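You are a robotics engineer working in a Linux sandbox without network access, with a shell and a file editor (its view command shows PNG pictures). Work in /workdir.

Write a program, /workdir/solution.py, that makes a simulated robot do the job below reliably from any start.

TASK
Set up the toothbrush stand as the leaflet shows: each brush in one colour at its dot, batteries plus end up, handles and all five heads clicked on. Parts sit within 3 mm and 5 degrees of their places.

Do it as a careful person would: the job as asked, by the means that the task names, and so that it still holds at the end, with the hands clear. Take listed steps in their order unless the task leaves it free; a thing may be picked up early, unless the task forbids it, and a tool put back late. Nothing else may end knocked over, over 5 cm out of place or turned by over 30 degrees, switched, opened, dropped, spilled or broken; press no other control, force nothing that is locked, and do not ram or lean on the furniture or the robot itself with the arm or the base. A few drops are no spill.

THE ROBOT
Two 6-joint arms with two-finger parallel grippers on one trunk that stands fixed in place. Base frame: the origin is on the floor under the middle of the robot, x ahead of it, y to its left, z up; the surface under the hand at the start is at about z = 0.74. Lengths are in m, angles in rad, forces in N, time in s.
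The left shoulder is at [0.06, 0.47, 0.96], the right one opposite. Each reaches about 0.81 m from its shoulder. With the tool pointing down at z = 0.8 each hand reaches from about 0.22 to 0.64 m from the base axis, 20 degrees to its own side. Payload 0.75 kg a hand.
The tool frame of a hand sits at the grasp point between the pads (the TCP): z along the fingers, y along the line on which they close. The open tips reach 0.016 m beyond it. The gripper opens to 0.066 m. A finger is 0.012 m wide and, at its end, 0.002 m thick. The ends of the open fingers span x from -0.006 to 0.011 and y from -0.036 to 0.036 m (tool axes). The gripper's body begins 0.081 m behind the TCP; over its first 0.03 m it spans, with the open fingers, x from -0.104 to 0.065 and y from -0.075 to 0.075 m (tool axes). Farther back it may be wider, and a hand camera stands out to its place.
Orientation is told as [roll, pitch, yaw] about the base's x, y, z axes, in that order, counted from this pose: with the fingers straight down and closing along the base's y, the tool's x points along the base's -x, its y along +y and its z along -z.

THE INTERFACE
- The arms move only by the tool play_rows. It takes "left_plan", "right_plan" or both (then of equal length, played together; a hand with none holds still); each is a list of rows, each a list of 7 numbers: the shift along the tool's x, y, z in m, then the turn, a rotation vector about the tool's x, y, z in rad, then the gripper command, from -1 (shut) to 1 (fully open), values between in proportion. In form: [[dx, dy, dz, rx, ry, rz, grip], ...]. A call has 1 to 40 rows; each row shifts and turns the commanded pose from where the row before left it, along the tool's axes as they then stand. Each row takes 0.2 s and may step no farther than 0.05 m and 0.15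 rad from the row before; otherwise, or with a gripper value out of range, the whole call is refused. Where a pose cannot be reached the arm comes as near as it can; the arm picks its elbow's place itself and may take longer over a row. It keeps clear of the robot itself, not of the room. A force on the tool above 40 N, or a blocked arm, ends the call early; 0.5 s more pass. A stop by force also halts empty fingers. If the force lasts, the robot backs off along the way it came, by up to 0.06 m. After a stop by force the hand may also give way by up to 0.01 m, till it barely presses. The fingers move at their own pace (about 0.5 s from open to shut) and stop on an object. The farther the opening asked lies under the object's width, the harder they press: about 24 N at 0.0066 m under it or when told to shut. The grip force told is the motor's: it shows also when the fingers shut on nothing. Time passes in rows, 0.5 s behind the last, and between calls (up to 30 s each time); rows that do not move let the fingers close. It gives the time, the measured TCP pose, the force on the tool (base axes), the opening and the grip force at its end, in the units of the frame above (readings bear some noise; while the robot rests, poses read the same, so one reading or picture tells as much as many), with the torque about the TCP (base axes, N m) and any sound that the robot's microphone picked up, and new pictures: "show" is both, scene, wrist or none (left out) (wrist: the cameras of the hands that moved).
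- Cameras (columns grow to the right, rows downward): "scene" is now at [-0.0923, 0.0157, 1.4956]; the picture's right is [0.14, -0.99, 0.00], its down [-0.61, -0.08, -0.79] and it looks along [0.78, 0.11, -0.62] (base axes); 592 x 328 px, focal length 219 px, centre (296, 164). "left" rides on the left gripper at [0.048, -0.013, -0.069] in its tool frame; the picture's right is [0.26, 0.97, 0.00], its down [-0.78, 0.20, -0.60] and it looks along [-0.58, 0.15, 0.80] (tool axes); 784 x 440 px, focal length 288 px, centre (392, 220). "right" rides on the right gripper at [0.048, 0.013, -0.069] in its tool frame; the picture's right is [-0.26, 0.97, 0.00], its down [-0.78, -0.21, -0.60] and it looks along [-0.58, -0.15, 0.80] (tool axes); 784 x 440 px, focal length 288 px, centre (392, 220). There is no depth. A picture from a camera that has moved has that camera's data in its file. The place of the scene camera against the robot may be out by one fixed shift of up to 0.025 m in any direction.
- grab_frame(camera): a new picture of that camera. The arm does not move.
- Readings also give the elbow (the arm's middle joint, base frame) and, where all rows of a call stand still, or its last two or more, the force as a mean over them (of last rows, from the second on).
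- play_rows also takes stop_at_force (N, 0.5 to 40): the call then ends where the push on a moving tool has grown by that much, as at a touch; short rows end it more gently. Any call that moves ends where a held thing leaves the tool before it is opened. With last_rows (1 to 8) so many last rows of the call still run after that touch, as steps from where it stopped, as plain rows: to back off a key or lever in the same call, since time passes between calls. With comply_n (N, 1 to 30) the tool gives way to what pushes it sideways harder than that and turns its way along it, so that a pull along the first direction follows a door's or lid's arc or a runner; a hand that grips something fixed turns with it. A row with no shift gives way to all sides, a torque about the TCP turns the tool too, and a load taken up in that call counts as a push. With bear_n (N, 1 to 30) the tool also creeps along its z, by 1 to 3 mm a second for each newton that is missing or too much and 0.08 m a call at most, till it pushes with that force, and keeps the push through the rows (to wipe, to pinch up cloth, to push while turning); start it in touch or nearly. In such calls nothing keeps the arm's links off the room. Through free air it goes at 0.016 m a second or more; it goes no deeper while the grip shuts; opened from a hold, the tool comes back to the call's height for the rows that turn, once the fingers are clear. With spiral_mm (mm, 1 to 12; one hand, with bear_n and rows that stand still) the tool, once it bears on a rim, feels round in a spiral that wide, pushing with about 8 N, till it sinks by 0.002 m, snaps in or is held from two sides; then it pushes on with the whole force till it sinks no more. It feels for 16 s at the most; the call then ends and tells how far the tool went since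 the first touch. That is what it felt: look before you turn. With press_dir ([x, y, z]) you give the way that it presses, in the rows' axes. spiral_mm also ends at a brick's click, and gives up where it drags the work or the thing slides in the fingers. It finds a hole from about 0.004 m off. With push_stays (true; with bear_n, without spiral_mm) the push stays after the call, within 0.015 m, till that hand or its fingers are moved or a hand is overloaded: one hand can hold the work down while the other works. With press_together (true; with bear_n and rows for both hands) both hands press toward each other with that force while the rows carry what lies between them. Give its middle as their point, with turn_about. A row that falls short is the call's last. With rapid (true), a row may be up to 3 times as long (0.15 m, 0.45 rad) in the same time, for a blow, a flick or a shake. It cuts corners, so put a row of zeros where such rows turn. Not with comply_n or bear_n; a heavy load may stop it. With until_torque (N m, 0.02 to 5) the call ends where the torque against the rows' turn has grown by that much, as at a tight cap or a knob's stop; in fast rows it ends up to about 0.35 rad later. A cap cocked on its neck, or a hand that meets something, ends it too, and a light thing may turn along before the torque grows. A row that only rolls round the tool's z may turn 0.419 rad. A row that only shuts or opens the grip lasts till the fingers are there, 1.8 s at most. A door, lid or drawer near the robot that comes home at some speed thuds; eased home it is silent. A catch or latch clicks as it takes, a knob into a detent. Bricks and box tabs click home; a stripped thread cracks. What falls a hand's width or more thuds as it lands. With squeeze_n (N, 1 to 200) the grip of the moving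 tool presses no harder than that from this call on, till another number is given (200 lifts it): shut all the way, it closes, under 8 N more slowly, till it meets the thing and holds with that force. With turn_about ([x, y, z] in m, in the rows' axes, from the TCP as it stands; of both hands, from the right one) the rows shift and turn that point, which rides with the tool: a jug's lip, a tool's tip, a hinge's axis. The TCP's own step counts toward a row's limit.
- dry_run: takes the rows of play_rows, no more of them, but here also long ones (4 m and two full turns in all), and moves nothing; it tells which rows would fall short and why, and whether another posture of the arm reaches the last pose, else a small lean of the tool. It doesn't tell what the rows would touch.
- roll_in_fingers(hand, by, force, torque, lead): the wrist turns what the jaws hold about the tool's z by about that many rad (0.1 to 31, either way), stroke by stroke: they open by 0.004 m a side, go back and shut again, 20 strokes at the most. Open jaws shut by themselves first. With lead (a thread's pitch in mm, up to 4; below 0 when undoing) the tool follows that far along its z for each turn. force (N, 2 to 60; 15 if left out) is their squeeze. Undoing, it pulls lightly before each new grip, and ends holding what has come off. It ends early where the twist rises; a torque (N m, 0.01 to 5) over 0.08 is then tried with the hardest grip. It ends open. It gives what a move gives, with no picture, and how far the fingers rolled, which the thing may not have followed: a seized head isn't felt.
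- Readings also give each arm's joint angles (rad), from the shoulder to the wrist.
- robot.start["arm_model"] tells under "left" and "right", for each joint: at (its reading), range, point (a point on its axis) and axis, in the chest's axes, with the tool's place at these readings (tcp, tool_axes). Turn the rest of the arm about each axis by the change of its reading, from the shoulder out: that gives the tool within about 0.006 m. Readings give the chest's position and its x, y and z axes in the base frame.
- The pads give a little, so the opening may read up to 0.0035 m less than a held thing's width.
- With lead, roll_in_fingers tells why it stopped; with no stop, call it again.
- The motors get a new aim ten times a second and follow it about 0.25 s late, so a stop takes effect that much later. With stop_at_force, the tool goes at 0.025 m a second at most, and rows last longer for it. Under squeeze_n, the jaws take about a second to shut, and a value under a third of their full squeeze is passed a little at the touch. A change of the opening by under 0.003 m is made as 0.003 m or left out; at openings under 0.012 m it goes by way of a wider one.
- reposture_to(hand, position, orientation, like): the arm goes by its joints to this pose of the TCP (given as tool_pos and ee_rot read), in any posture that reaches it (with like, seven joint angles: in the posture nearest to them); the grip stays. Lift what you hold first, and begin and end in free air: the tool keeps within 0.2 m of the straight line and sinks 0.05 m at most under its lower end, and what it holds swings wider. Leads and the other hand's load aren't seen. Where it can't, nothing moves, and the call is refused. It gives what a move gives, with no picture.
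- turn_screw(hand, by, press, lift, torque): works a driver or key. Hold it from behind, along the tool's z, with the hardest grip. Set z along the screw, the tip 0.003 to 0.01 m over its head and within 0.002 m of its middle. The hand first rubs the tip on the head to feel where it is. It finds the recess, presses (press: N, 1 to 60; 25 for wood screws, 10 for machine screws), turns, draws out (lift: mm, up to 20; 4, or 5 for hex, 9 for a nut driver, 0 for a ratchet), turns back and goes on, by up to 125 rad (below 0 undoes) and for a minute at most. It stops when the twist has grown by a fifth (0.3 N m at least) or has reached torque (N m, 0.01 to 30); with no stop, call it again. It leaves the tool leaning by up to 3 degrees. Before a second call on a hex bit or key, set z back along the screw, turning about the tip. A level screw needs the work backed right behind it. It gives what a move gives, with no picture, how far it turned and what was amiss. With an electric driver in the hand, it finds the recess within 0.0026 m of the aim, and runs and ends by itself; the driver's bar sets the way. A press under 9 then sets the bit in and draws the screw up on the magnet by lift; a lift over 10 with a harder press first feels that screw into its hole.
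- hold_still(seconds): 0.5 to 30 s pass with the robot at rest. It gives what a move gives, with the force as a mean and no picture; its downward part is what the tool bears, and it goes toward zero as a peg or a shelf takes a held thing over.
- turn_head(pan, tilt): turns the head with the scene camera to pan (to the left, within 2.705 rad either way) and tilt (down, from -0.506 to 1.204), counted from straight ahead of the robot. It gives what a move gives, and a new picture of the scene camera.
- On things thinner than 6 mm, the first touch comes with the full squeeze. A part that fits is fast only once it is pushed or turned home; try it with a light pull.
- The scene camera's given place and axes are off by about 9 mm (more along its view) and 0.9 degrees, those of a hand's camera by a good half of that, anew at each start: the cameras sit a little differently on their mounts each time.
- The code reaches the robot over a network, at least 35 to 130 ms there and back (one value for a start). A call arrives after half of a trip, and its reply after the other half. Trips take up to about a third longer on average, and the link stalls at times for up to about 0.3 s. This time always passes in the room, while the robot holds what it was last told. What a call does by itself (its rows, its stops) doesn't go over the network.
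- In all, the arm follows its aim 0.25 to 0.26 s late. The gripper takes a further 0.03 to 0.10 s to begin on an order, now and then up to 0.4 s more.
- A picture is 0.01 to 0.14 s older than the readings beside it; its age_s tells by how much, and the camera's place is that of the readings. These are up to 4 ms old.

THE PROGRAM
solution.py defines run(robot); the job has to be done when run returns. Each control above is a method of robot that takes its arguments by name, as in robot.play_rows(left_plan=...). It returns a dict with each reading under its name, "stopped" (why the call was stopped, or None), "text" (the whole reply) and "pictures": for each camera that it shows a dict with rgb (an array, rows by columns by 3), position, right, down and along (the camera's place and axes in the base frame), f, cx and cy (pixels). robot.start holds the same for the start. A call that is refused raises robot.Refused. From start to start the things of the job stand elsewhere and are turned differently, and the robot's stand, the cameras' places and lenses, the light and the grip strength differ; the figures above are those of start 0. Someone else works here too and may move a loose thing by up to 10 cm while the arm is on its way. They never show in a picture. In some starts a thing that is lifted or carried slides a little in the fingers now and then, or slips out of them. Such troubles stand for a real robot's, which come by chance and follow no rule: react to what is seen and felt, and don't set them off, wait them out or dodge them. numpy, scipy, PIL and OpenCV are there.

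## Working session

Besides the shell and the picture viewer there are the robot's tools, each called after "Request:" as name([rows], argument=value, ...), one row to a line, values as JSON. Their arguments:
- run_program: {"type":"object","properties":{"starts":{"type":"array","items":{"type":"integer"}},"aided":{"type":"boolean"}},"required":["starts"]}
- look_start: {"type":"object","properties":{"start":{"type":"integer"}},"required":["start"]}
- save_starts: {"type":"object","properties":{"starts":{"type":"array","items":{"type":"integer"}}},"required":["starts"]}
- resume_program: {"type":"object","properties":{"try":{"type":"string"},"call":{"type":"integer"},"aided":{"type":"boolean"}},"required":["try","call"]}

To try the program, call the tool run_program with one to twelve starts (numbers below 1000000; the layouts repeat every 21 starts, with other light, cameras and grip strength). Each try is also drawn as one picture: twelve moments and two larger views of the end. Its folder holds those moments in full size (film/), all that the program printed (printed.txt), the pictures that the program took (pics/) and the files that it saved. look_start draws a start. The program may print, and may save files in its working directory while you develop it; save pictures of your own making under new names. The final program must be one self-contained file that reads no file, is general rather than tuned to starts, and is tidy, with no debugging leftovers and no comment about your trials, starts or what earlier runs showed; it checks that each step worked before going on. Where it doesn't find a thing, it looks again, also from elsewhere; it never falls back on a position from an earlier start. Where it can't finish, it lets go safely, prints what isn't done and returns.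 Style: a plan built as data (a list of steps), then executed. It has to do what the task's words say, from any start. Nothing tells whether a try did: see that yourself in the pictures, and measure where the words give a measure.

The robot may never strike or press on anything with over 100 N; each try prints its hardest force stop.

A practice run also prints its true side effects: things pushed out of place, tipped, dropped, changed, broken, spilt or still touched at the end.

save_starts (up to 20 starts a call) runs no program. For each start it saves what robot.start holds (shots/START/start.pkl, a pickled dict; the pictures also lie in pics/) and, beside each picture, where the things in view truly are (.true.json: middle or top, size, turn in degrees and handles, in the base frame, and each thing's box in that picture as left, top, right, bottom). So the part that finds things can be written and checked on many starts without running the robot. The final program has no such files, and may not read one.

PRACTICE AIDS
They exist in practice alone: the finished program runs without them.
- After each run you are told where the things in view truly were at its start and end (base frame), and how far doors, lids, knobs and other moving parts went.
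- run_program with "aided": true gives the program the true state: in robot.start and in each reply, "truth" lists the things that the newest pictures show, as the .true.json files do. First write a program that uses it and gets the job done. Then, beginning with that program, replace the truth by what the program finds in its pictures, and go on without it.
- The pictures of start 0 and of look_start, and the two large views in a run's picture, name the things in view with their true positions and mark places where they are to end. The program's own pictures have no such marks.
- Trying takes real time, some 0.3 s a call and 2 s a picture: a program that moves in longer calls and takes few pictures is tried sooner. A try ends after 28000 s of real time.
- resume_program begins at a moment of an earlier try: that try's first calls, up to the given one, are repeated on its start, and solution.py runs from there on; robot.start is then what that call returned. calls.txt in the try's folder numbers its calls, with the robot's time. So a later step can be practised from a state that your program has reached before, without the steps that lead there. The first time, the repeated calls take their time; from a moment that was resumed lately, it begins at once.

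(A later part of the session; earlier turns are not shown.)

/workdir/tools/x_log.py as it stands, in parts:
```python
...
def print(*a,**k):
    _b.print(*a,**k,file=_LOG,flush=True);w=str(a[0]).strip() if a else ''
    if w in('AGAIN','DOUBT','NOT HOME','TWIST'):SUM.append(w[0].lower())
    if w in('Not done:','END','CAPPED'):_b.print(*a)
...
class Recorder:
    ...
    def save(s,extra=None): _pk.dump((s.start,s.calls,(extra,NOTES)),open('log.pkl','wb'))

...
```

View /workdir/view/b.png

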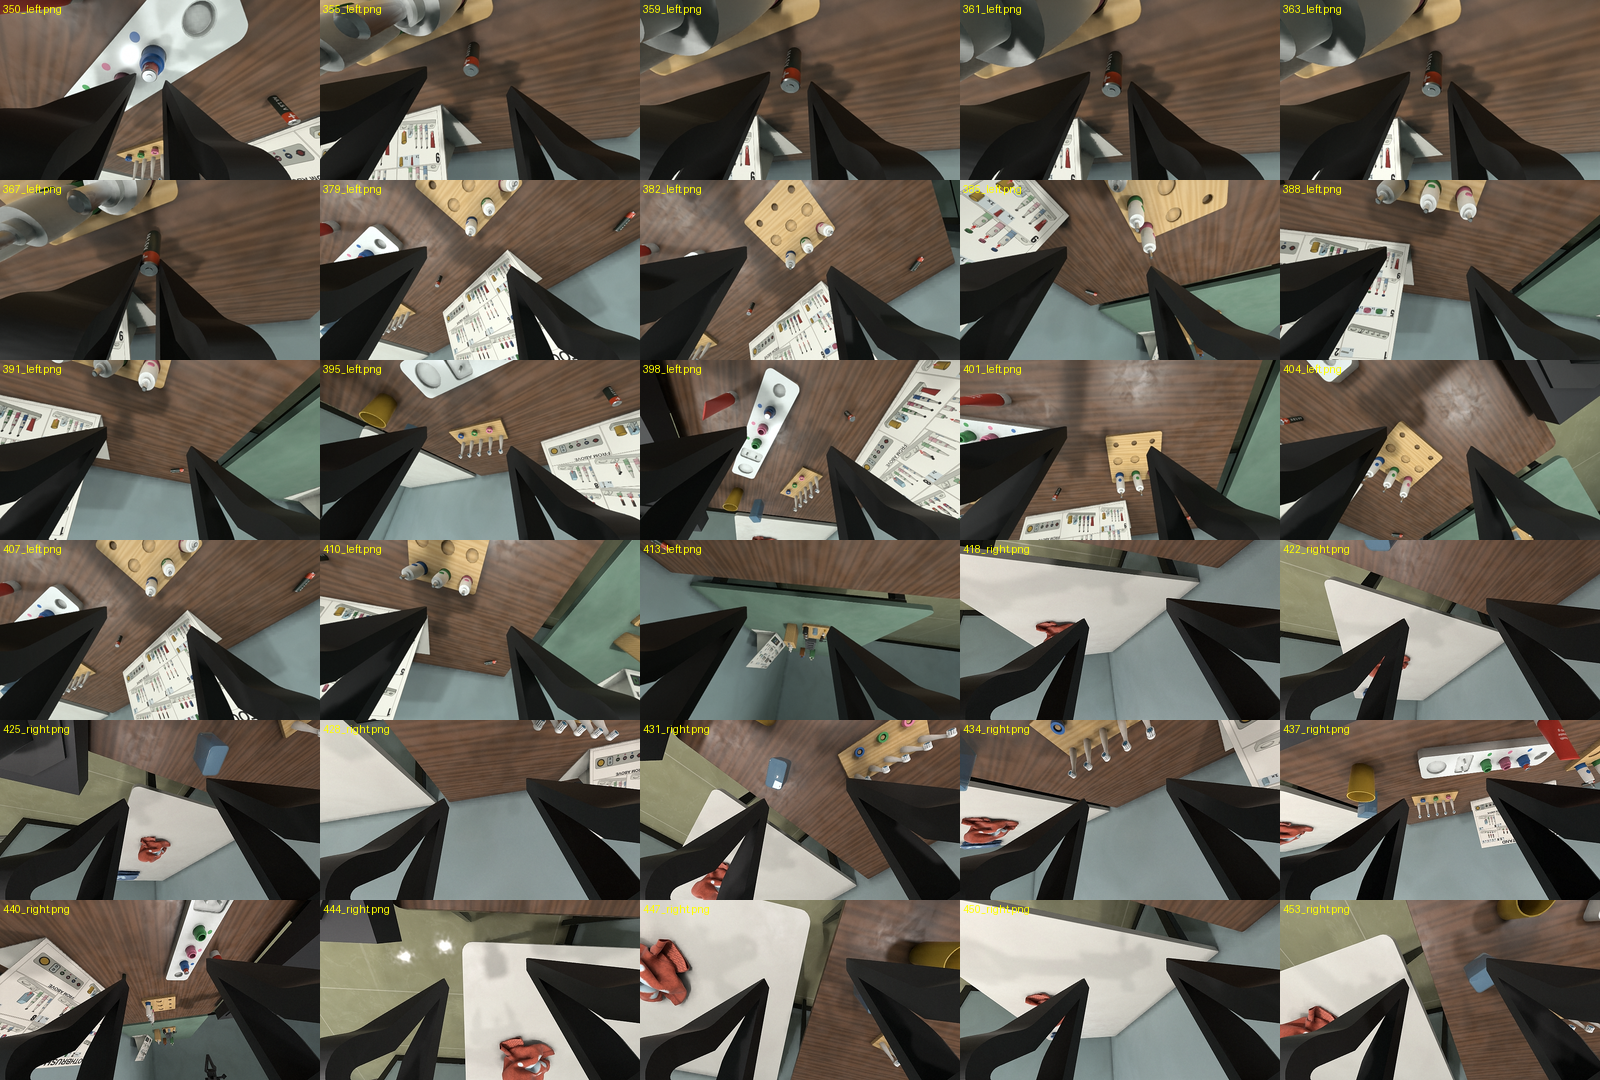

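View /workdir/view/a.png

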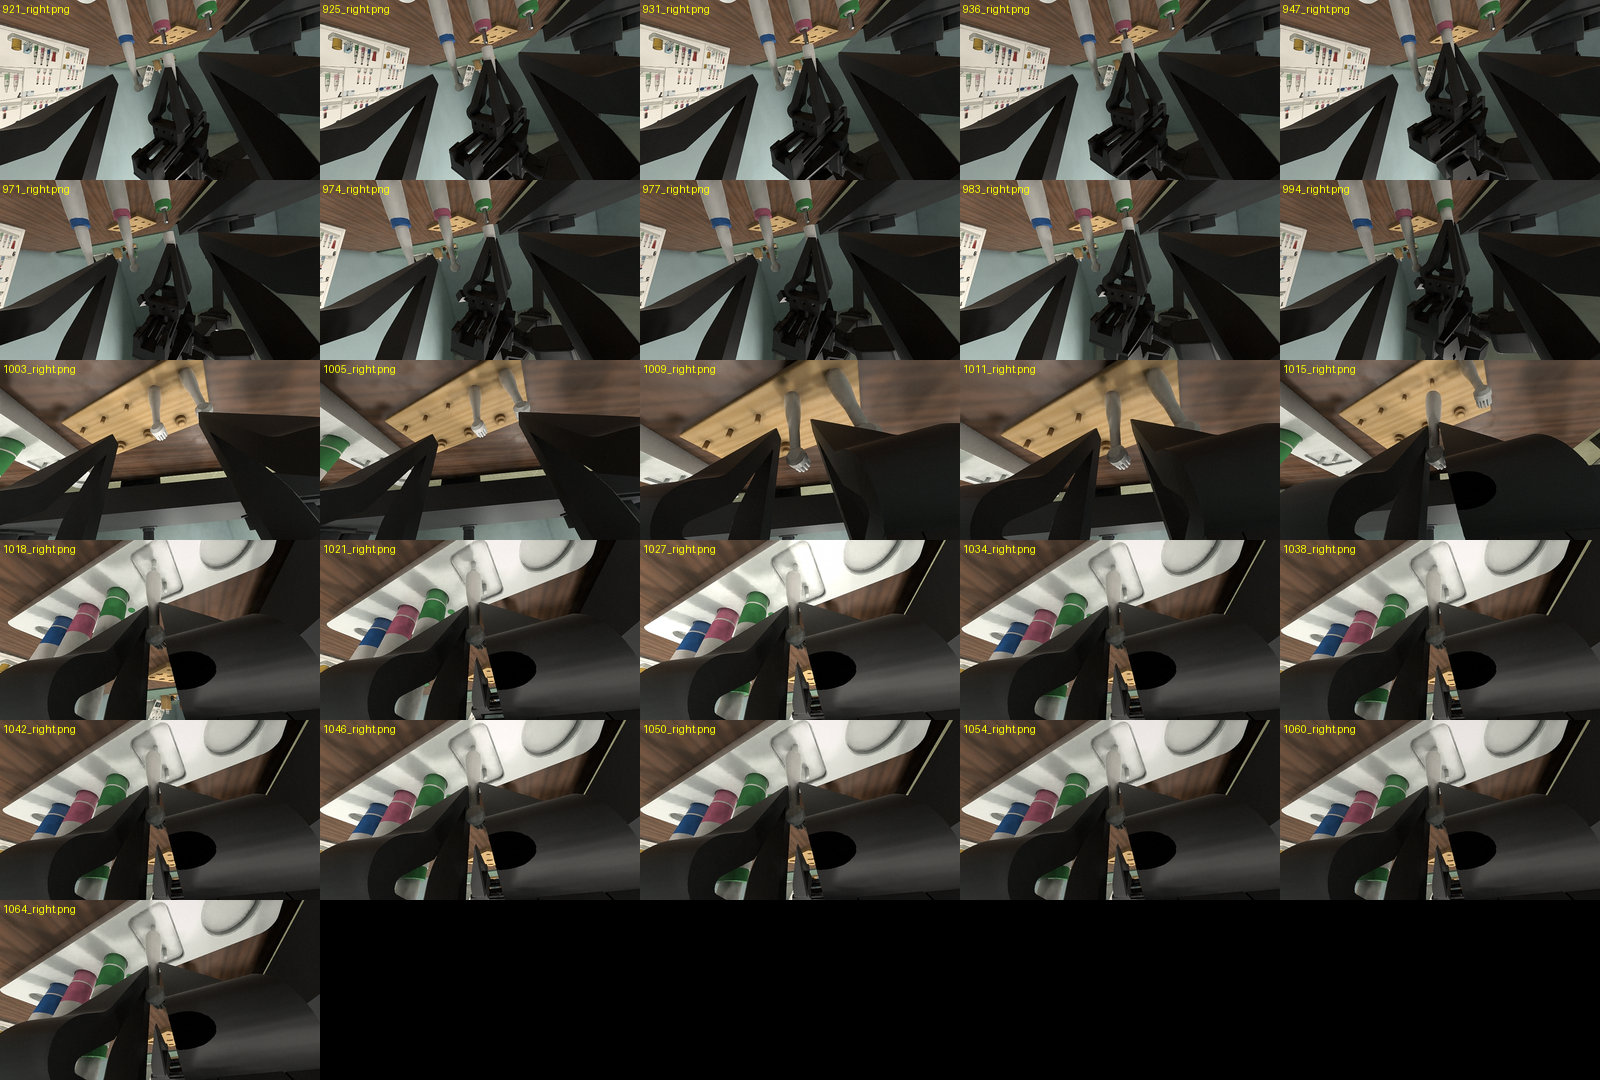

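```bash
cd /workdir; cat tools/crop.py | head -20; sed -n 359,381p runs/035_start145/calls.txt | tr '\n' ';'; echo; ls runs/035_start151/pics/*.png | sed 's/.*\///' | sort -n | awk -F_ '$1>=900 && $1<=1003' | tr '\n' ' '; python - <<'EOF'
from PIL import Image, ImageDraw
import glob,os
def sheet(run,names,box,s,out,C=4):
    W,H=int((box[2]-box[0])*s),int((box[3]-box[1])*s)
    im=Image.new('RGB',(W*C,H*((len(names)+C-1)//C)))
    for i,n in enumerate(names):
        p=Image.open(f'/workdir/runs/{run}/pics/{n}').convert('RGB').crop(box).resize((W,H),Image.LANCZOS)
        ImageDraw.Draw(p).text((3,3),n,fill=(255,255,0)); im.paste(p,(i%C*W,i//C*H))
    im.save(out)
def names(run,lo,hi,cam):
    fs=sorted((int(os.path.basename(f).split('_')[0]),os.path.basename(f)) for f in glob.glob(f'/workdir/runs/{run}/pics/*{cam}.png'))
    return [f for n,f in fs if lo<=n<=hi]
sheet('035_start145',names('035_start145',310,368,'left'),(250,60,510,330),1.2,'/workdir/view/b.png',5)
sheet('035_start151',names('035_start151',900,1000,'left'),(250,20,510,330),0.85,'/workdir/view/a.png',7)
EOF
```

```text
import sys,glob
from PIL import Image,ImageDraw
run=sys.argv[1]; box=tuple(map(int,sys.argv[2].split(','))); k=float(sys.argv[3]); ns=sys.argv[4:]
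w,h=int((box[2]-box[0])*k),int((box[3]-box[1])*k); C=max(1,min(len(ns),1600//w))
im=Image.new('RGB',(w*C,h*((len(ns)+C-1)//C)))
for i,n in enumerate(ns):
    f=glob.glob(f'/workdir/runs/{run}/pics/{int(n):03d}_*.png')[0]
    p=Image.open(f).convert('RGB').point(lambda v:255*(v/255)**0.7).crop(box).resize((w,h),Image.BICUBIC); ImageDraw.Draw(p).text((3,3),f.split('/')[-1],fill=(255,255,0))
    im.paste(p,(i%C*w,i//C*h))
im.save('/workdir/view/a.png')
359 667.2 s play_rows;360 667.3 s grab_frame;361 671.1 s play_rows;362 672.1 s play_rows;363 672.2 s grab_frame;364 675.2 s play_rows;365 676.2 s play_rows;366 676.2 s grab_frame;367 680.0 s play_rows;368 681.0 s play_rows;369 681.0 s grab_frame;370 684.3 s play_rows;371 685.1 s reposture_to;372 687.9 s play_rows;373 688.9 s play_rows;374 689.0 s grab_frame;375 690.8 s play_rows;376 691.8 s play_rows;377 691.9 s grab_frame;378 694.3 s play_rows;379 695.3 s play_rows;380 695.4 s grab_frame;381 698.4 s play_rows;
901_left.png 906_left.png 910_left.png 914_left.png 917_left.png 920_left.png 921_right.png 924_left.png 925_right.png 930_left.png 931_right.png 935_left.png 936_right.png 946_left.png 947_right.png 950_left.png 955_left.png 959_left.png 963_left.png 967_left.png 970_left.png 971_right.png 973_left.png 974_right.png 976_left.png 977_right.png 982_left.png 983_right.png 993_left.png 994_right.png 997_left.png 1003_right.png 
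```

View /workdir/view/b.png

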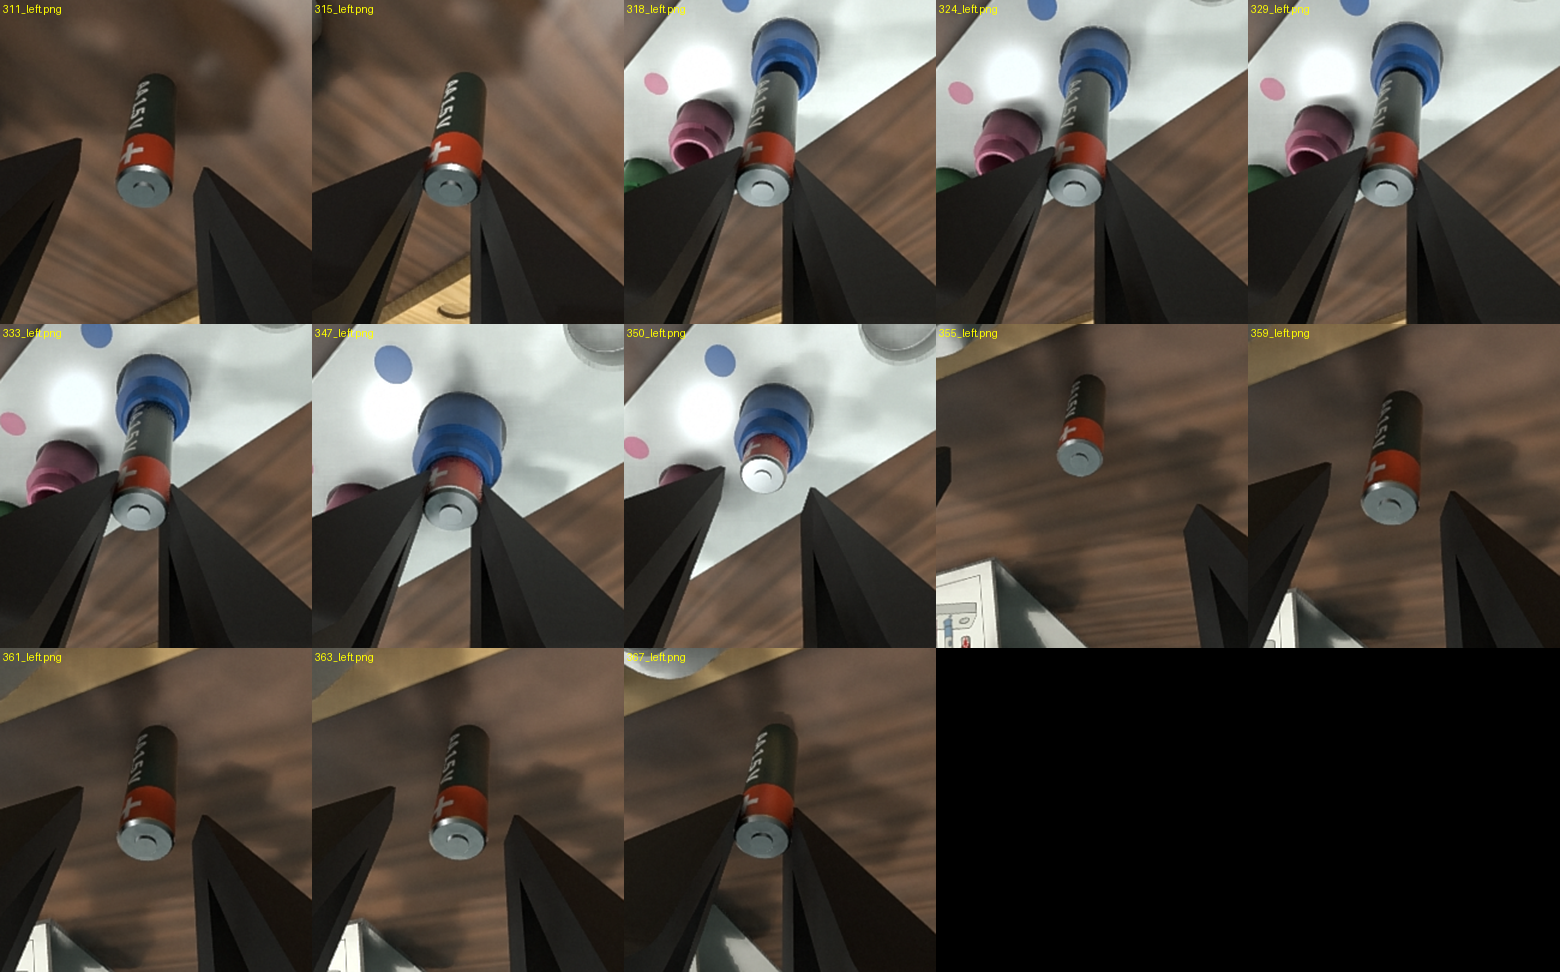

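View /workdir/view/a.png

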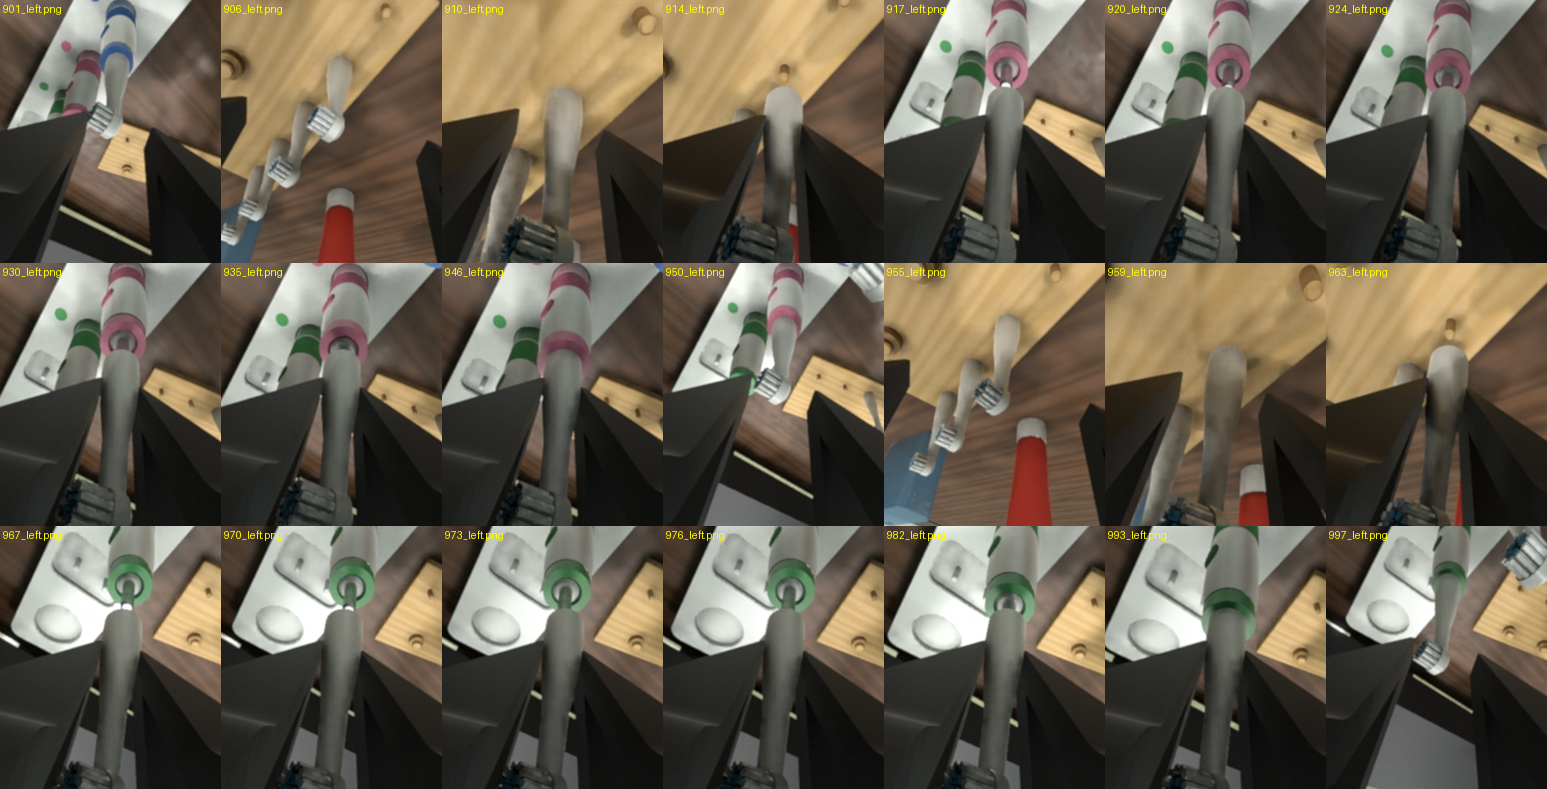

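Request:
run_program(starts=[154,155,156,157,158,159,160,161,162])

```text
start 154: the program ran to its end; ended at 2710 s after 1360 calls; force stops 0; side effects: none; picture: runs/036_start154/film.png
truly, at the start (base frame, m): toothbrush stand middle [0.563, 0.098, 0.759], turned 179.0 degrees; blue battery case middle [0.674, 0.247, 0.762], turned 105.0 degrees; battery middle [0.48, 0.533, 0.765], turned -81.0 degrees; pink battery case middle [0.61, 0.23, 0.762], turned 56.0 degrees; battery middle [0.626, 0.42, 0.765], turned 149.0 degrees; pink marker ring middle [0.445, -0.27, 0.764], turned 115.0 degrees; green battery case middle [0.488, 0.188, 0.762], turned 9.0 degrees; green marker ring middle [0.469, -0.32, 0.764], turned 115.0 degrees; dust hood middle [0.686, -0.307, 0.782], turned -159.0 degrees; rinsing cup middle [0.689, -0.124, 0.781], turned -83.0 degrees; toothpaste tube middle [0.526, -0.007, 0.801], turned -69.0 degrees; blue brush handle middle [0.559, 0.338, 0.8], turned -76.0 degrees; pink brush handle middle [0.533, 0.447, 0.8], turned -76.0 degrees; green brush handle middle [0.546, 0.392, 0.8], turned -76.0 degrees; brush head middle [0.484, -0.225, 0.788], turned -65.0 degrees; brush head middle [0.501, -0.261, 0.788], turned -65.0 degrees
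truly, at the end (base frame, m): toothbrush stand middle [0.38, 0.016, 0.759], turned -158.0 degrees; pink battery case middle [0.422, 0.033, 0.772], turned -53.0 degrees; green battery case middle [0.371, 0.012, 0.772], turned -144.0 degrees; green marker ring middle [0.371, 0.013, 0.872], turned 55.0 degrees; dust hood middle [0.314, -0.011, 0.804], turned 23.0 degrees; rinsing cup middle [0.245, -0.039, 0.801], turned -8.0 degrees; toothpaste tube middle [0.527, 0.075, 0.817], turned -158.0 degrees; blue brush handle middle [0.473, 0.054, 0.84], turned -158.0 degrees; pink brush handle middle [0.422, 0.033, 0.84], turned -158.0 degrees; green brush handle middle [0.371, 0.012, 0.84], turned -158.0 degrees; brush head middle [0.371, 0.014, 0.912], turned -157.0 degrees; brush head middle [0.422, 0.034, 0.912], turned -158.0 degrees; brush head middle [0.472, 0.055, 0.912], turned -158.0 degrees; handle board middle [0.49, 0.378, 0.749], turned -76.0 degrees; peg board middle [0.488, -0.312, 0.752], turned -66.0 degrees

start 155: the program ran to its end; ended at 2813 s after 1498 calls; force stops 0; side effects: none; picture: runs/036_start155/film.png
truly, at the start (base frame, m): toothbrush stand middle [0.491, 0.064, 0.759], turned -3.0 degrees; blue battery case middle [0.573, 0.57, 0.762], turned 96.0 degrees; battery middle [0.332, 0.197, 0.765], turned 51.0 degrees; blue marker ring middle [0.453, -0.311, 0.764], turned 125.0 degrees; pink battery case middle [0.676, 0.351, 0.762], turned -120.0 degrees; battery middle [0.373, 0.515, 0.765], turned -153.0 degrees; pink marker ring middle [0.388, -0.22, 0.764], turned 125.0 degrees; green battery case middle [0.701, 0.26, 0.762], turned -179.0 degrees; battery middle [0.689, 0.406, 0.765], turned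 -116.0 degrees; green marker ring middle [0.42, -0.266, 0.764], turned 125.0 degrees; dust hood middle [0.633, -0.278, 0.782], turned -121.0 degrees; rinsing cup middle [0.411, -0.079, 0.781], turned -2.0 degrees; toothpaste tube middle [0.597, -0.065, 0.801], turned 19.0 degrees; blue brush handle middle [0.6, 0.318, 0.8], turned -75.0 degrees; pink brush handle middle [0.57, 0.426, 0.8], turned -75.0 degrees; green brush handle middle [0.585, 0.372, 0.8], turned -75.0 degrees
truly, at the end (base frame, m): toothbrush stand middle [0.415, 0.072, 0.759], turned 0.0 degrees; dust hood middle [0.487, 0.073, 0.804], turned -1.0 degrees; rinsing cup middle [0.561, 0.073, 0.801], turned 31.0 degrees; toothpaste tube middle [0.259, 0.071, 0.817], turned 1.0 degrees; blue brush handle middle [0.315, 0.071, 0.84], turned -1.0 degrees; pink brush handle middle [0.37, 0.072, 0.84], turned 0.0 degrees; green brush handle middle [0.425, 0.072, 0.84], turned -1.0 degrees; brush head middle [0.315, 0.07, 0.912], turned 1.0 degrees; brush head middle [0.425, 0.071, 0.912], turned 0.0 degrees; brush head middle [0.37, 0.07, 0.912], turned 0.0 degrees; handle board middle [0.522, 0.359, 0.749], turned -74.0 degrees; peg board middle [0.443, -0.25, 0.752], turned -54.0 degrees

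start 156: the program ran to its end; ended at 2298 s after 1202 calls; force stops 0; side effects: none; picture: runs/036_start156/film.png
truly, at the start (base frame, m): toothbrush stand middle [0.449, 0.206, 0.759], turned -146.0 degrees; blue battery case middle [0.67, 0.622, 0.762], turned -133.0 degrees; battery middle [0.429, 0.694, 0.765], turned -136.0 degrees; blue marker ring middle [0.521, -0.194, 0.764], turned 96.0 degrees; pink battery case middle [0.649, 0.416, 0.762], turned -50.0 degrees; battery middle [0.689, 0.477, 0.765], turned 155.0 degrees; pink marker ring middle [0.51, -0.083, 0.764], turned 96.0 degrees; green battery case middle [0.395, 0.45, 0.762], turned -46.0 degrees; battery middle [0.666, 0.206, 0.765], turned -161.0 degrees; green marker ring middle [0.515, -0.138, 0.764], turned 96.0 degrees; dust hood middle [0.314, -0.118, 0.782], turned 109.0 degrees; rinsing cup middle [0.699, -0.059, 0.781], turned -164.0 degrees; toothpaste tube middle [0.437, -0.014, 0.801], turned 99.0 degrees; blue brush handle middle [0.587, 0.471, 0.8], turned -88.0 degrees; pink brush handle middle [0.583, 0.583, 0.8], turned -88.0 degrees; green brush handle middle [0.585, 0.527, 0.8], turned -88.0 degrees
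truly, at the end (base frame, m): toothbrush stand middle [0.364, 0.015, 0.759], turned -138.0 degrees; blue battery case middle [0.439, 0.082, 0.772], turned 101.0 degrees; pink battery case middle [0.398, 0.045, 0.772], turned 159.0 degrees; pink marker ring middle [0.397, 0.045, 0.872], turned 97.0 degrees; green battery case middle [0.357, 0.009, 0.772], turned 176.0 degrees; green marker ring middle [0.357, 0.009, 0.872], turned 54.0 degrees; dust hood middle [0.311, -0.032, 0.804], turned 42.0 degrees; rinsing cup middle [0.256, -0.083, 0.801], turned -75.0 degrees; toothpaste tube middle [0.481, 0.12, 0.817], turned -138.0 degrees; blue brush handle middle [0.439, 0.082, 0.84], turned -138.0 degrees; pink brush handle middle [0.398, 0.045, 0.84], turned -138.0 degrees; green brush handle middle [0.357, 0.009, 0.84], turned -138.0 degrees; brush head middle [0.356, 0.01, 0.912], turned -137.0 degrees; brush head middle [0.397, 0.047, 0.912], turned -138.0 degrees; brush head middle [0.438, 0.083, 0.912], turned -138.0 degrees; handle board middle [0.529, 0.525, 0.749], turned -87.0 degrees

start 157: the program ran to its end; ended at 2438 s after 1268 calls; force stops 0; side effects: none; picture: runs/036_start157/film.png
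truly, at the start (base frame, m): toothbrush stand middle [0.574, 0.013, 0.759], turned 132.0 degrees; blue battery case middle [0.683, 0.349, 0.762], turned 164.0 degrees; battery middle [0.428, 0.439, 0.765], turned 48.0 degrees; blue marker ring middle [0.307, -0.323, 0.764], turned 61.0 degrees; pink battery case middle [0.693, 0.271, 0.762], turned -146.0 degrees; battery middle [0.272, 0.118, 0.765], turned 122.0 degrees; pink marker ring middle [0.362, -0.225, 0.764], turned 61.0 degrees; green battery case middle [0.708, 0.219, 0.762], turned 49.0 degrees; battery middle [0.507, 0.46, 0.765], turned -72.0 degrees; green marker ring middle [0.334, -0.274, 0.764], turned 61.0 degrees; dust hood middle [0.684, -0.245, 0.782], turned 157.0 degrees; rinsing cup middle [0.576, -0.343, 0.781], turned 90.0 degrees; toothpaste tube middle [0.584, -0.224, 0.801], turned 116.0 degrees; blue brush handle middle [0.593, 0.236, 0.8], turned -91.0 degrees; pink brush handle middle [0.595, 0.348, 0.8], turned -91.0 degrees; green brush handle middle [0.594, 0.292, 0.8], turned -91.0 degrees
truly, at the end (base frame, m): toothbrush stand middle [0.4, -0.07, 0.759], turned 157.0 degrees; blue battery case middle [0.493, -0.108, 0.772], turned -167.0 degrees; pink battery case middle [0.442, -0.087, 0.772], turned 26.0 degrees; green battery case middle [0.392, -0.067, 0.772], turned 0.0 degrees; green marker ring middle [0.392, -0.066, 0.872], turned 91.0 degrees; dust hood middle [0.334, -0.042, 0.804], turned 159.0 degrees; rinsing cup middle [0.265, -0.015, 0.801], turned -112.0 degrees; toothpaste tube middle [0.546, -0.13, 0.817], turned 155.0 degrees; blue brush handle middle [0.493, -0.108, 0.84], turned 158.0 degrees; pink brush handle middle [0.442, -0.087, 0.84],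 turned 159.0 degrees; green brush handle middle [0.392, -0.067, 0.84], turned 157.0 degrees; brush head middle [0.392, -0.065, 0.912], turned 158.0 degrees; brush head middle [0.443, -0.086, 0.912], turned 158.0 degrees; brush head middle [0.494, -0.107, 0.912], turned 158.0 degrees; peg board middle [0.357, -0.288, 0.752], turned -119.0 degrees; handle board middle [0.533, 0.293, 0.749], turned -90.0 degrees

start 158: the program ran to its end; ended at 2323 s after 1265 calls; force stops 0; side effects: none; picture: runs/036_start158/film.png
truly, at the start (base frame, m): toothbrush stand middle [0.408, -0.005, 0.759], turned -128.0 degrees; blue battery case middle [0.426, 0.327, 0.762], turned 10.0 degrees; battery middle [0.59, 0.171, 0.765], turned -175.0 degrees; blue marker ring middle [0.393, -0.358, 0.764], turned 90.0 degrees; pink battery case middle [0.654, 0.172, 0.762], turned 133.0 degrees; battery middle [0.653, 0.064, 0.765], turned 36.0 degrees; pink marker ring middle [0.393, -0.246, 0.764], turned 90.0 degrees; green battery case middle [0.421, 0.283, 0.762], turned -91.0 degrees; battery middle [0.716, 0.217, 0.765], turned 52.0 degrees; green marker ring middle [0.393, -0.302, 0.764], turned 90.0 degrees; dust hood middle [0.587, -0.286, 0.782], turned 108.0 degrees; rinsing cup middle [0.638, 0.004, 0.781], turned 95.0 degrees; toothpaste tube middle [0.66, -0.21, 0.801], turned -22.0 degrees; blue brush handle middle [0.633, 0.282, 0.8], turned -73.0 degrees; pink brush handle middle [0.601, 0.39, 0.8], turned -73.0 degrees; green brush handle middle [0.617, 0.336, 0.8], turned -73.0 degrees
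truly, at the end (base frame, m): toothbrush stand middle [0.408, -0.005, 0.759], turned -128.0 degrees; pink battery case middle [0.436, 0.031, 0.772], turned 45.0 degrees; pink marker ring middle [0.435, 0.031, 0.872], turned -175.0 degrees; green battery case middle [0.402, -0.012, 0.772], turned 164.0 degrees; green marker ring middle [0.401, -0.012, 0.872], turned 155.0 degrees; dust hood middle [0.363, -0.062, 0.804], turned -128.0 degrees; rinsing cup middle [0.319, -0.12, 0.801], turned 140.0 degrees; toothpaste tube middle [0.503, 0.12, 0.817], turned -128.0 degrees; blue brush handle middle [0.469, 0.074, 0.84], turned -128.0 degrees; pink brush handle middle [0.436, 0.031, 0.84], turned -128.0 degrees; green brush handle middle [0.402, -0.012, 0.84], turned -127.0 degrees; brush head middle [0.401, -0.011, 0.912], turned -127.0 degrees; brush head middle [0.434, 0.032, 0.912], turned -127.0 degrees; brush head middle [0.467, 0.075, 0.912], turned -128.0 degrees; peg board middle [0.419, -0.304, 0.752], turned -90.0 degrees; handle board middle [0.554, 0.321, 0.749], turned -73.0 degrees

start 159: the program ran to its end; ended at 2305 s after 1214 calls; force stops 0; side effects: none; picture: runs/036_start159/film.png
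truly, at the start (base frame, m): toothbrush stand middle [0.489, -0.046, 0.759], turned 176.0 degrees; blue battery case middle [0.555, 0.276, 0.762], turned 172.0 degrees; battery middle [0.281, 0.088, 0.765], turned -14.0 degrees; blue marker ring middle [0.385, -0.367, 0.764], turned 68.0 degrees; pink battery case middle [0.381, 0.144, 0.762], turned -53.0 degrees; battery middle [0.662, 0.141, 0.765], turned 179.0 degrees; pink marker ring middle [0.427, -0.263, 0.764], turned 68.0 degrees; green battery case middle [0.662, 0.293, 0.762], turned 162.0 degrees; battery middle [0.393, 0.24, 0.765], turned 76.0 degrees; green marker ring middle [0.406, -0.315, 0.764], turned 68.0 degrees; dust hood middle [0.584, -0.396, 0.782], turned 72.0 degrees; rinsing cup middle [0.792, -0.272, 0.781], turned 51.0 degrees; toothpaste tube middle [0.695, -0.166, 0.801], turned -176.0 degrees; blue brush handle middle [0.598, 0.324, 0.8], turned -85.0 degrees; pink brush handle middle [0.588, 0.436, 0.8], turned -85.0 degrees; green brush handle middle [0.593, 0.38, 0.8], turned -85.0 degrees
truly, at the end (base frame, m): toothbrush stand middle [0.397, -0.038, 0.759], turned 169.0 degrees; dust hood middle [0.326, -0.024, 0.804], turned 170.0 degrees; rinsing cup middle [0.253, -0.01, 0.801], turned 151.0 degrees; toothpaste tube middle [0.55, -0.067, 0.817], turned 168.0 degrees; blue brush handle middle [0.496, -0.056, 0.84], turned 169.0 degrees; pink brush handle middle [0.442, -0.046, 0.84], turned 170.0 degrees; green brush handle middle [0.387, -0.036, 0.84], turned 169.0 degrees; brush head middle [0.388, -0.034, 0.912], turned 169.0 degrees; brush head middle [0.442, -0.044, 0.912], turned 170.0 degrees; brush head middle [0.496, -0.055, 0.912], turned 170.0 degrees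; peg board middle [0.43, -0.326, 0.752], turned -114.0 degrees; handle board middle [0.528, 0.378, 0.749], turned -85.0 degrees

start 160: the program ran to its end; ended at 2369 s after 1198 calls; force stops 0; side effects: none; picture: runs/036_start160/film.png
truly, at the start (base frame, m): toothbrush stand middle [0.522, 0.109, 0.759], turned -4.0 degrees; blue battery case middle [0.718, 0.239, 0.762], turned -1.0 degrees; battery middle [0.595, 0.25, 0.765], turned 149.0 degrees; pink battery case middle [0.666, 0.416, 0.762], turned -49.0 degrees; battery middle [0.621, 0.29, 0.765], turned -92.0 degrees; pink marker ring middle [0.546, -0.123, 0.764], turned 120.0 degrees; green battery case middle [0.419, 0.287, 0.762], turned 165.0 degrees; battery middle [0.301, 0.266, 0.765], turned 74.0 degrees; dust hood middle [0.467, -0.419, 0.782], turned -17.0 degrees; rinsing cup middle [0.365, -0.101, 0.781], turned -29.0 degrees; toothpaste tube middle [0.436, -0.18, 0.801], turned 66.0 degrees; blue brush handle middle [0.589, 0.393, 0.8], turned -92.0 degrees; pink brush handle middle [0.592, 0.505, 0.8], turned -92.0 degrees; green brush handle middle [0.59, 0.449, 0.8], turned -92.0 degrees; brush head middle [0.581, -0.075, 0.788], turned -60.0 degrees; brush head middle [0.601, -0.11, 0.788], turned -60.0 degrees
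truly, at the end (base frame, m): toothbrush stand middle [0.402, 0.009, 0.759], turned 26.0 degrees; blue battery case middle [0.312, -0.035, 0.772], turned -123.0 degrees; pink battery case middle [0.362, -0.011, 0.772], turned -27.0 degrees; green battery case middle [0.411, 0.013, 0.772], turned -166.0 degrees; dust hood middle [0.467, 0.04, 0.804], turned -154.0 degrees; rinsing cup middle [0.534, 0.073, 0.801], turned -136.0 degrees; toothpaste tube middle [0.26, -0.059, 0.817], turned 26.0 degrees; blue brush handle middle [0.312, -0.035, 0.84], turned 25.0 degrees; pink brush handle middle [0.362, -0.011, 0.84], turned 25.0 degrees; green brush handle middle [0.411, 0.013, 0.84], turned 23.0 degrees; brush head middle [0.412, 0.012, 0.912], turned 24.0 degrees; brush head middle [0.363, -0.012, 0.913], turned 26.0 degrees; brush head middle [0.313, -0.036, 0.912], turned 27.0 degrees; handle board middle [0.527, 0.451, 0.749], turned -92.0 degrees

start 161: the program ran to its end; ended at 3048 s after 1567 calls; force stops 0; side effects: none; picture: runs/036_start161/film.png
truly, at the start (base frame, m): toothbrush stand middle [0.534, 0.036, 0.759], turned -93.0 degrees; blue battery case middle [0.443, 0.222, 0.762], turned -152.0 degrees; battery middle [0.624, 0.221, 0.765], turned -109.0 degrees; blue marker ring middle [0.419, -0.42, 0.764], turned 106.0 degrees; pink battery case middle [0.458, 0.463, 0.762], turned -56.0 degrees; battery middle [0.439, 0.125, 0.765], turned 97.0 degrees; pink marker ring middle [0.388, -0.312, 0.764], turned 106.0 degrees; green battery case middle [0.423, 0.313, 0.762], turned -27.0 degrees; battery middle [0.642, 0.179, 0.765], turned -94.0 degrees; green marker ring middle [0.404, -0.366, 0.764],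 turned 106.0 degrees; dust hood middle [0.497, -0.202, 0.782], turned 100.0 degrees; rinsing cup middle [0.724, -0.466, 0.781], turned 79.0 degrees; toothpaste tube middle [0.344, 0.027, 0.801], turned -8.0 degrees; blue brush handle middle [0.599, 0.288, 0.8], turned -88.0 degrees; pink brush handle middle [0.595, 0.399, 0.8], turned -88.0 degrees; green brush handle middle [0.597, 0.343, 0.8], turned -88.0 degrees
truly, at the end (base frame, m): toothbrush stand middle [0.521, -0.072, 0.759], turned -85.0 degrees; blue battery case middle [0.512, 0.027, 0.772], turned 136.0 degrees; pink battery case middle [0.517, -0.027, 0.772], turned -51.0 degrees; pink marker ring middle [0.517, -0.027, 0.872], turned -175.0 degrees; green battery case middle [0.522, -0.082, 0.772], turned -131.0 degrees; green marker ring middle [0.522, -0.082, 0.872], turned -141.0 degrees; dust hood middle [0.528, -0.144, 0.804], turned 96.0 degrees; rinsing cup middle [0.534, -0.218, 0.801], turned -2.0 degrees; toothpaste tube middle [0.506, 0.084, 0.817], turned -85.0 degrees; blue brush handle middle [0.512, 0.027, 0.84], turned -84.0 degrees; pink brush handle middle [0.517, -0.027, 0.84], turned -86.0 degrees; green brush handle middle [0.522, -0.082, 0.84], turned -83.0 degrees; brush head middle [0.521, -0.082, 0.912], turned -85.0 degrees; brush head middle [0.516, -0.027, 0.912], turned -84.0 degrees; brush head middle [0.511, 0.027, 0.913], turned -85.0 degrees; peg board middle [0.428, -0.354, 0.752], turned -74.0 degrees

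start 162: the program ran to its end; ended at 2315 s after 1187 calls; force stops 0; side effects: none; picture: runs/036_start162/film.png
truly, at the start (base frame, m): toothbrush stand middle [0.41, 0.133, 0.759], turned 119.0 degrees; blue battery case middle [0.725, 0.258, 0.762], turned -78.0 degrees; battery middle [0.284, 0.363, 0.765], turned -84.0 degrees; blue marker ring middle [0.445, -0.277, 0.764], turned 127.0 degrees; pink battery case middle [0.689, 0.204, 0.762], turned 60.0 degrees; battery middle [0.591, 0.206, 0.765], turned -136.0 degrees; pink marker ring middle [0.378, -0.187, 0.764], turned 127.0 degrees; green battery case middle [0.589, 0.306, 0.762], turned 162.0 degrees; battery middle [0.639, 0.233, 0.765], turned -171.0 degrees; green marker ring middle [0.411, -0.232, 0.764], turned 127.0 degrees; dust hood middle [0.595, -0.303, 0.782], turned -141.0 degrees; rinsing cup middle [0.612, 0.141, 0.781], turned -3.0 degrees; toothpaste tube middle [0.617, -0.139, 0.801], turned -63.0 degrees; blue brush handle middle [0.633, 0.415, 0.8], turned -94.0 degrees; pink brush handle middle [0.642, 0.526, 0.8], turned -94.0 degrees; green brush handle middle [0.637, 0.471, 0.8], turned -94.0 degrees
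truly, at the end (base frame, m): toothbrush stand middle [0.426, 0.038, 0.759], turned 125.0 degrees; blue battery case middle [0.484, -0.044, 0.772], turned -92.0 degrees; pink battery case middle [0.452, 0.001, 0.772], turned 63.0 degrees; green battery case middle [0.421, 0.046, 0.772], turned -87.0 degrees; green marker ring middle [0.421, 0.046, 0.872], turned 99.0 degrees; dust hood middle [0.385, 0.096, 0.804], turned -54.0 degrees; rinsing cup middle [0.343, 0.156, 0.801], turned -100.0 degrees; toothpaste tube middle [0.516, -0.092, 0.817], turned 126.0 degrees; blue brush handle middle [0.484, -0.044, 0.84], turned 121.0 degrees; pink brush handle middle [0.452, 0.001, 0.84], turned 125.0 degrees; green brush handle middle [0.421, 0.046, 0.84], turned 125.0 degrees; brush head middle [0.485, -0.043, 0.913], turned 125.0 degrees; brush head middle [0.422, 0.047, 0.912], turned 125.0 degrees; brush head middle [0.454, 0.002, 0.913], turned 125.0 degrees; handle board middle [0.58, 0.475, 0.749], turned -95.0 degrees
```

```bash
cd /workdir; cmp solution.py tools/clean_035.py && cmp solution.py runs/036_start162/solution.py && echo same; wc -c runs/036_*/printed.txt runs/035_*/printed.txt; cat > /tmp/chk.py <<'EOF'
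import numpy as np
# stand(x,y,yaw); hood, cup, tube, handles b/p/g, heads b/p/g
R={
153:((.391,-.060,166),[(.321,-.043,-13),(.249,-.025,None),(.545,-.097,164),(.489,-.083,165),(.435,-.071,167),(.382,-.058,166),(.489,-.082,167),(.436,-.069,167),(.382,-.056,167)]),
154:((.380,.016,-158),[(.314,-.011,23),(.245,-.039,None),(.527,.075,-158),(.473,.054,-158),(.422,.033,-158),(.371,.012,-158),(.472,.055,-158),(.422,.034,-158),(.371,.014,-157)]),
155:((.415,.072,0),[(.487,.073,-1),(.561,.073,None),(.259,.071,1),(.315,.071,-1),(.370,.072,0),(.425,.072,-1),(.315,.070,1),(.370,.070,0),(.425,.071,0)]),
156:((.364,.015,-138),[(.311,-.032,42),(.256,-.083,None),(.481,.120,-138),(.439,.082,-138),(.398,.045,-138),(.357,.009,-138),(.438,.083,-138),(.397,.047,-138),(.356,.010,-137)]),
157:((.400,-.070,157),[(.334,-.042,159),(.265,-.015,None),(.546,-.130,155),(.493,-.108,158),(.442,-.087,159),(.392,-.067,157),(.494,-.107,158),(.443,-.086,158),(.392,-.065,158)]),
158:((.408,-.005,-128),[(.363,-.062,-128),(.319,-.120,None),(.503,.120,-128),(.469,.074,-128),(.436,.031,-128),(.402,-.012,-127),(.467,.075,-128),(.434,.032,-127),(.401,-.011,-127)]),
159:((.397,-.038,169),[(.326,-.024,170),(.253,-.010,None),(.550,-.067,168),(.496,-.056,169),(.442,-.046,170),(.387,-.036,169),(.496,-.055,170),(.442,-.044,170),(.388,-.034,169)]),
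160:((.402,.009,26),[(.467,.040,-154),(.534,.073,None),(.260,-.059,26),(.312,-.035,25),(.362,-.011,25),(.411,.013,23),(.313,-.036,27),(.363,-.012,26),(.412,.012,24)]),
161:((.521,-.072,-85),[(.528,-.144,96),(.534,-.218,None),(.506,.084,-85),(.512,.027,-84),(.517,-.027,-86),(.522,-.082,-83),(.511,.027,-85),(.516,-.027,-84),(.521,-.082,-85)]),
162:((.426,.038,125),[(.385,.096,-54),(.343,.156,None),(.516,-.092,126),(.484,-.044,121),(.452,.001,125),(.421,.046,125),(.485,-.043,125),(.454,.002,125),(.422,.047,125)])}
S=[(71.5,0),(146,0),(-157.5,0),(-100,0),(-45,0),(10,0),(-100,-1.5),(-45,-1.5),(10,-1.5)]
for k,((x,y,a),ps) in R.items():
    c,s=np.cos(np.radians(a)),np.sin(np.radians(a)); d=[];t=[]
    for i,((px,py,pa),(sx,sy)) in enumerate(zip(ps,S)):
        dx,dy=(px-x)*1e3,(py-y)*1e3
        d.append(np.hypot(c*dx+s*dy-sx,-s*dx+c*dy-sy))
        if pa is not None:
            per=180 if i==0 else 360; t.append(abs((pa-a+per/2)%per-per/2))
    print(k,'worst mm %.1f'%max(d),'worst deg',max(t))
EOF
python /tmp/chk.py; ls runs/036_start155/film; python - <<'EOF'
from PIL import Image, ImageDraw
import glob,os
runs=['035_start153']+[f'036_start{s}' for s in range(154,163)]
W,H=392,220
im=Image.new('RGB',(W*4,H*5))
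for i,r in enumerate(runs):
    fs=sorted((int(os.path.basename(f).split('_')[0]),f) for f in glob.glob(f'/workdir/runs/{r}/pics/*.png'))
    for j,(n,f) in enumerate(fs[-3:-1]):
        p=Image.open(f).convert('RGB').resize((W,H),Image.LANCZOS); ImageDraw.Draw(p).text((3,3),r[-3:]+' '+os.path.basename(f),fill=(255,255,0))
        k=2*i+j; im.paste(p,(k%4*W,k//4*H))
im.save('/workdir/view/a.png')
EOF
```

```text
same
  0 runs/036_start154/printed.txt
  0 runs/036_start155/printed.txt
  0 runs/036_start156/printed.txt
  0 runs/036_start157/printed.txt
  0 runs/036_start158/printed.txt
  0 runs/036_start159/printed.txt
  0 runs/036_start160/printed.txt
  0 runs/036_start161/printed.txt
  0 runs/036_start162/printed.txt
  0 runs/035_start142/printed.txt
  0 runs/035_start143/printed.txt
  0 runs/035_start144/printed.txt
277 runs/035_start145/printed.txt
  0 runs/035_start146/printed.txt
  0 runs/035_start147/printed.txt
  0 runs/035_start148/printed.txt
  0 runs/035_start149/printed.txt
  0 runs/035_start150/printed.txt
  0 runs/035_start151/printed.txt
  0 runs/035_start152/printed.txt
  0 runs/035_start153/printed.txt
277 total
153 worst mm 1.6 worst deg 2.0
154 worst mm 1.0 worst deg 1.0
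155 worst mm 1.8 worst deg 1.0
156 worst mm 1.0 worst deg 1.0
157 worst mm 2.1 worst deg 2.0
158 worst mm 2.2 worst deg 1.0
159 worst mm 1.9 worst deg 1.0
160 worst mm 1.1 worst deg 3.0
161 worst mm 1.6 worst deg 2.0
162 worst mm 1.8 worst deg 4.0
00_0s.png
01_52s.png
02_121s.png
03_238s.png
04_399s.png
05_621s.png
06_944s.png
07_1166s.png
08_1444s.png
09_1780s.png
10_2313s.png
11_2813s.png
```

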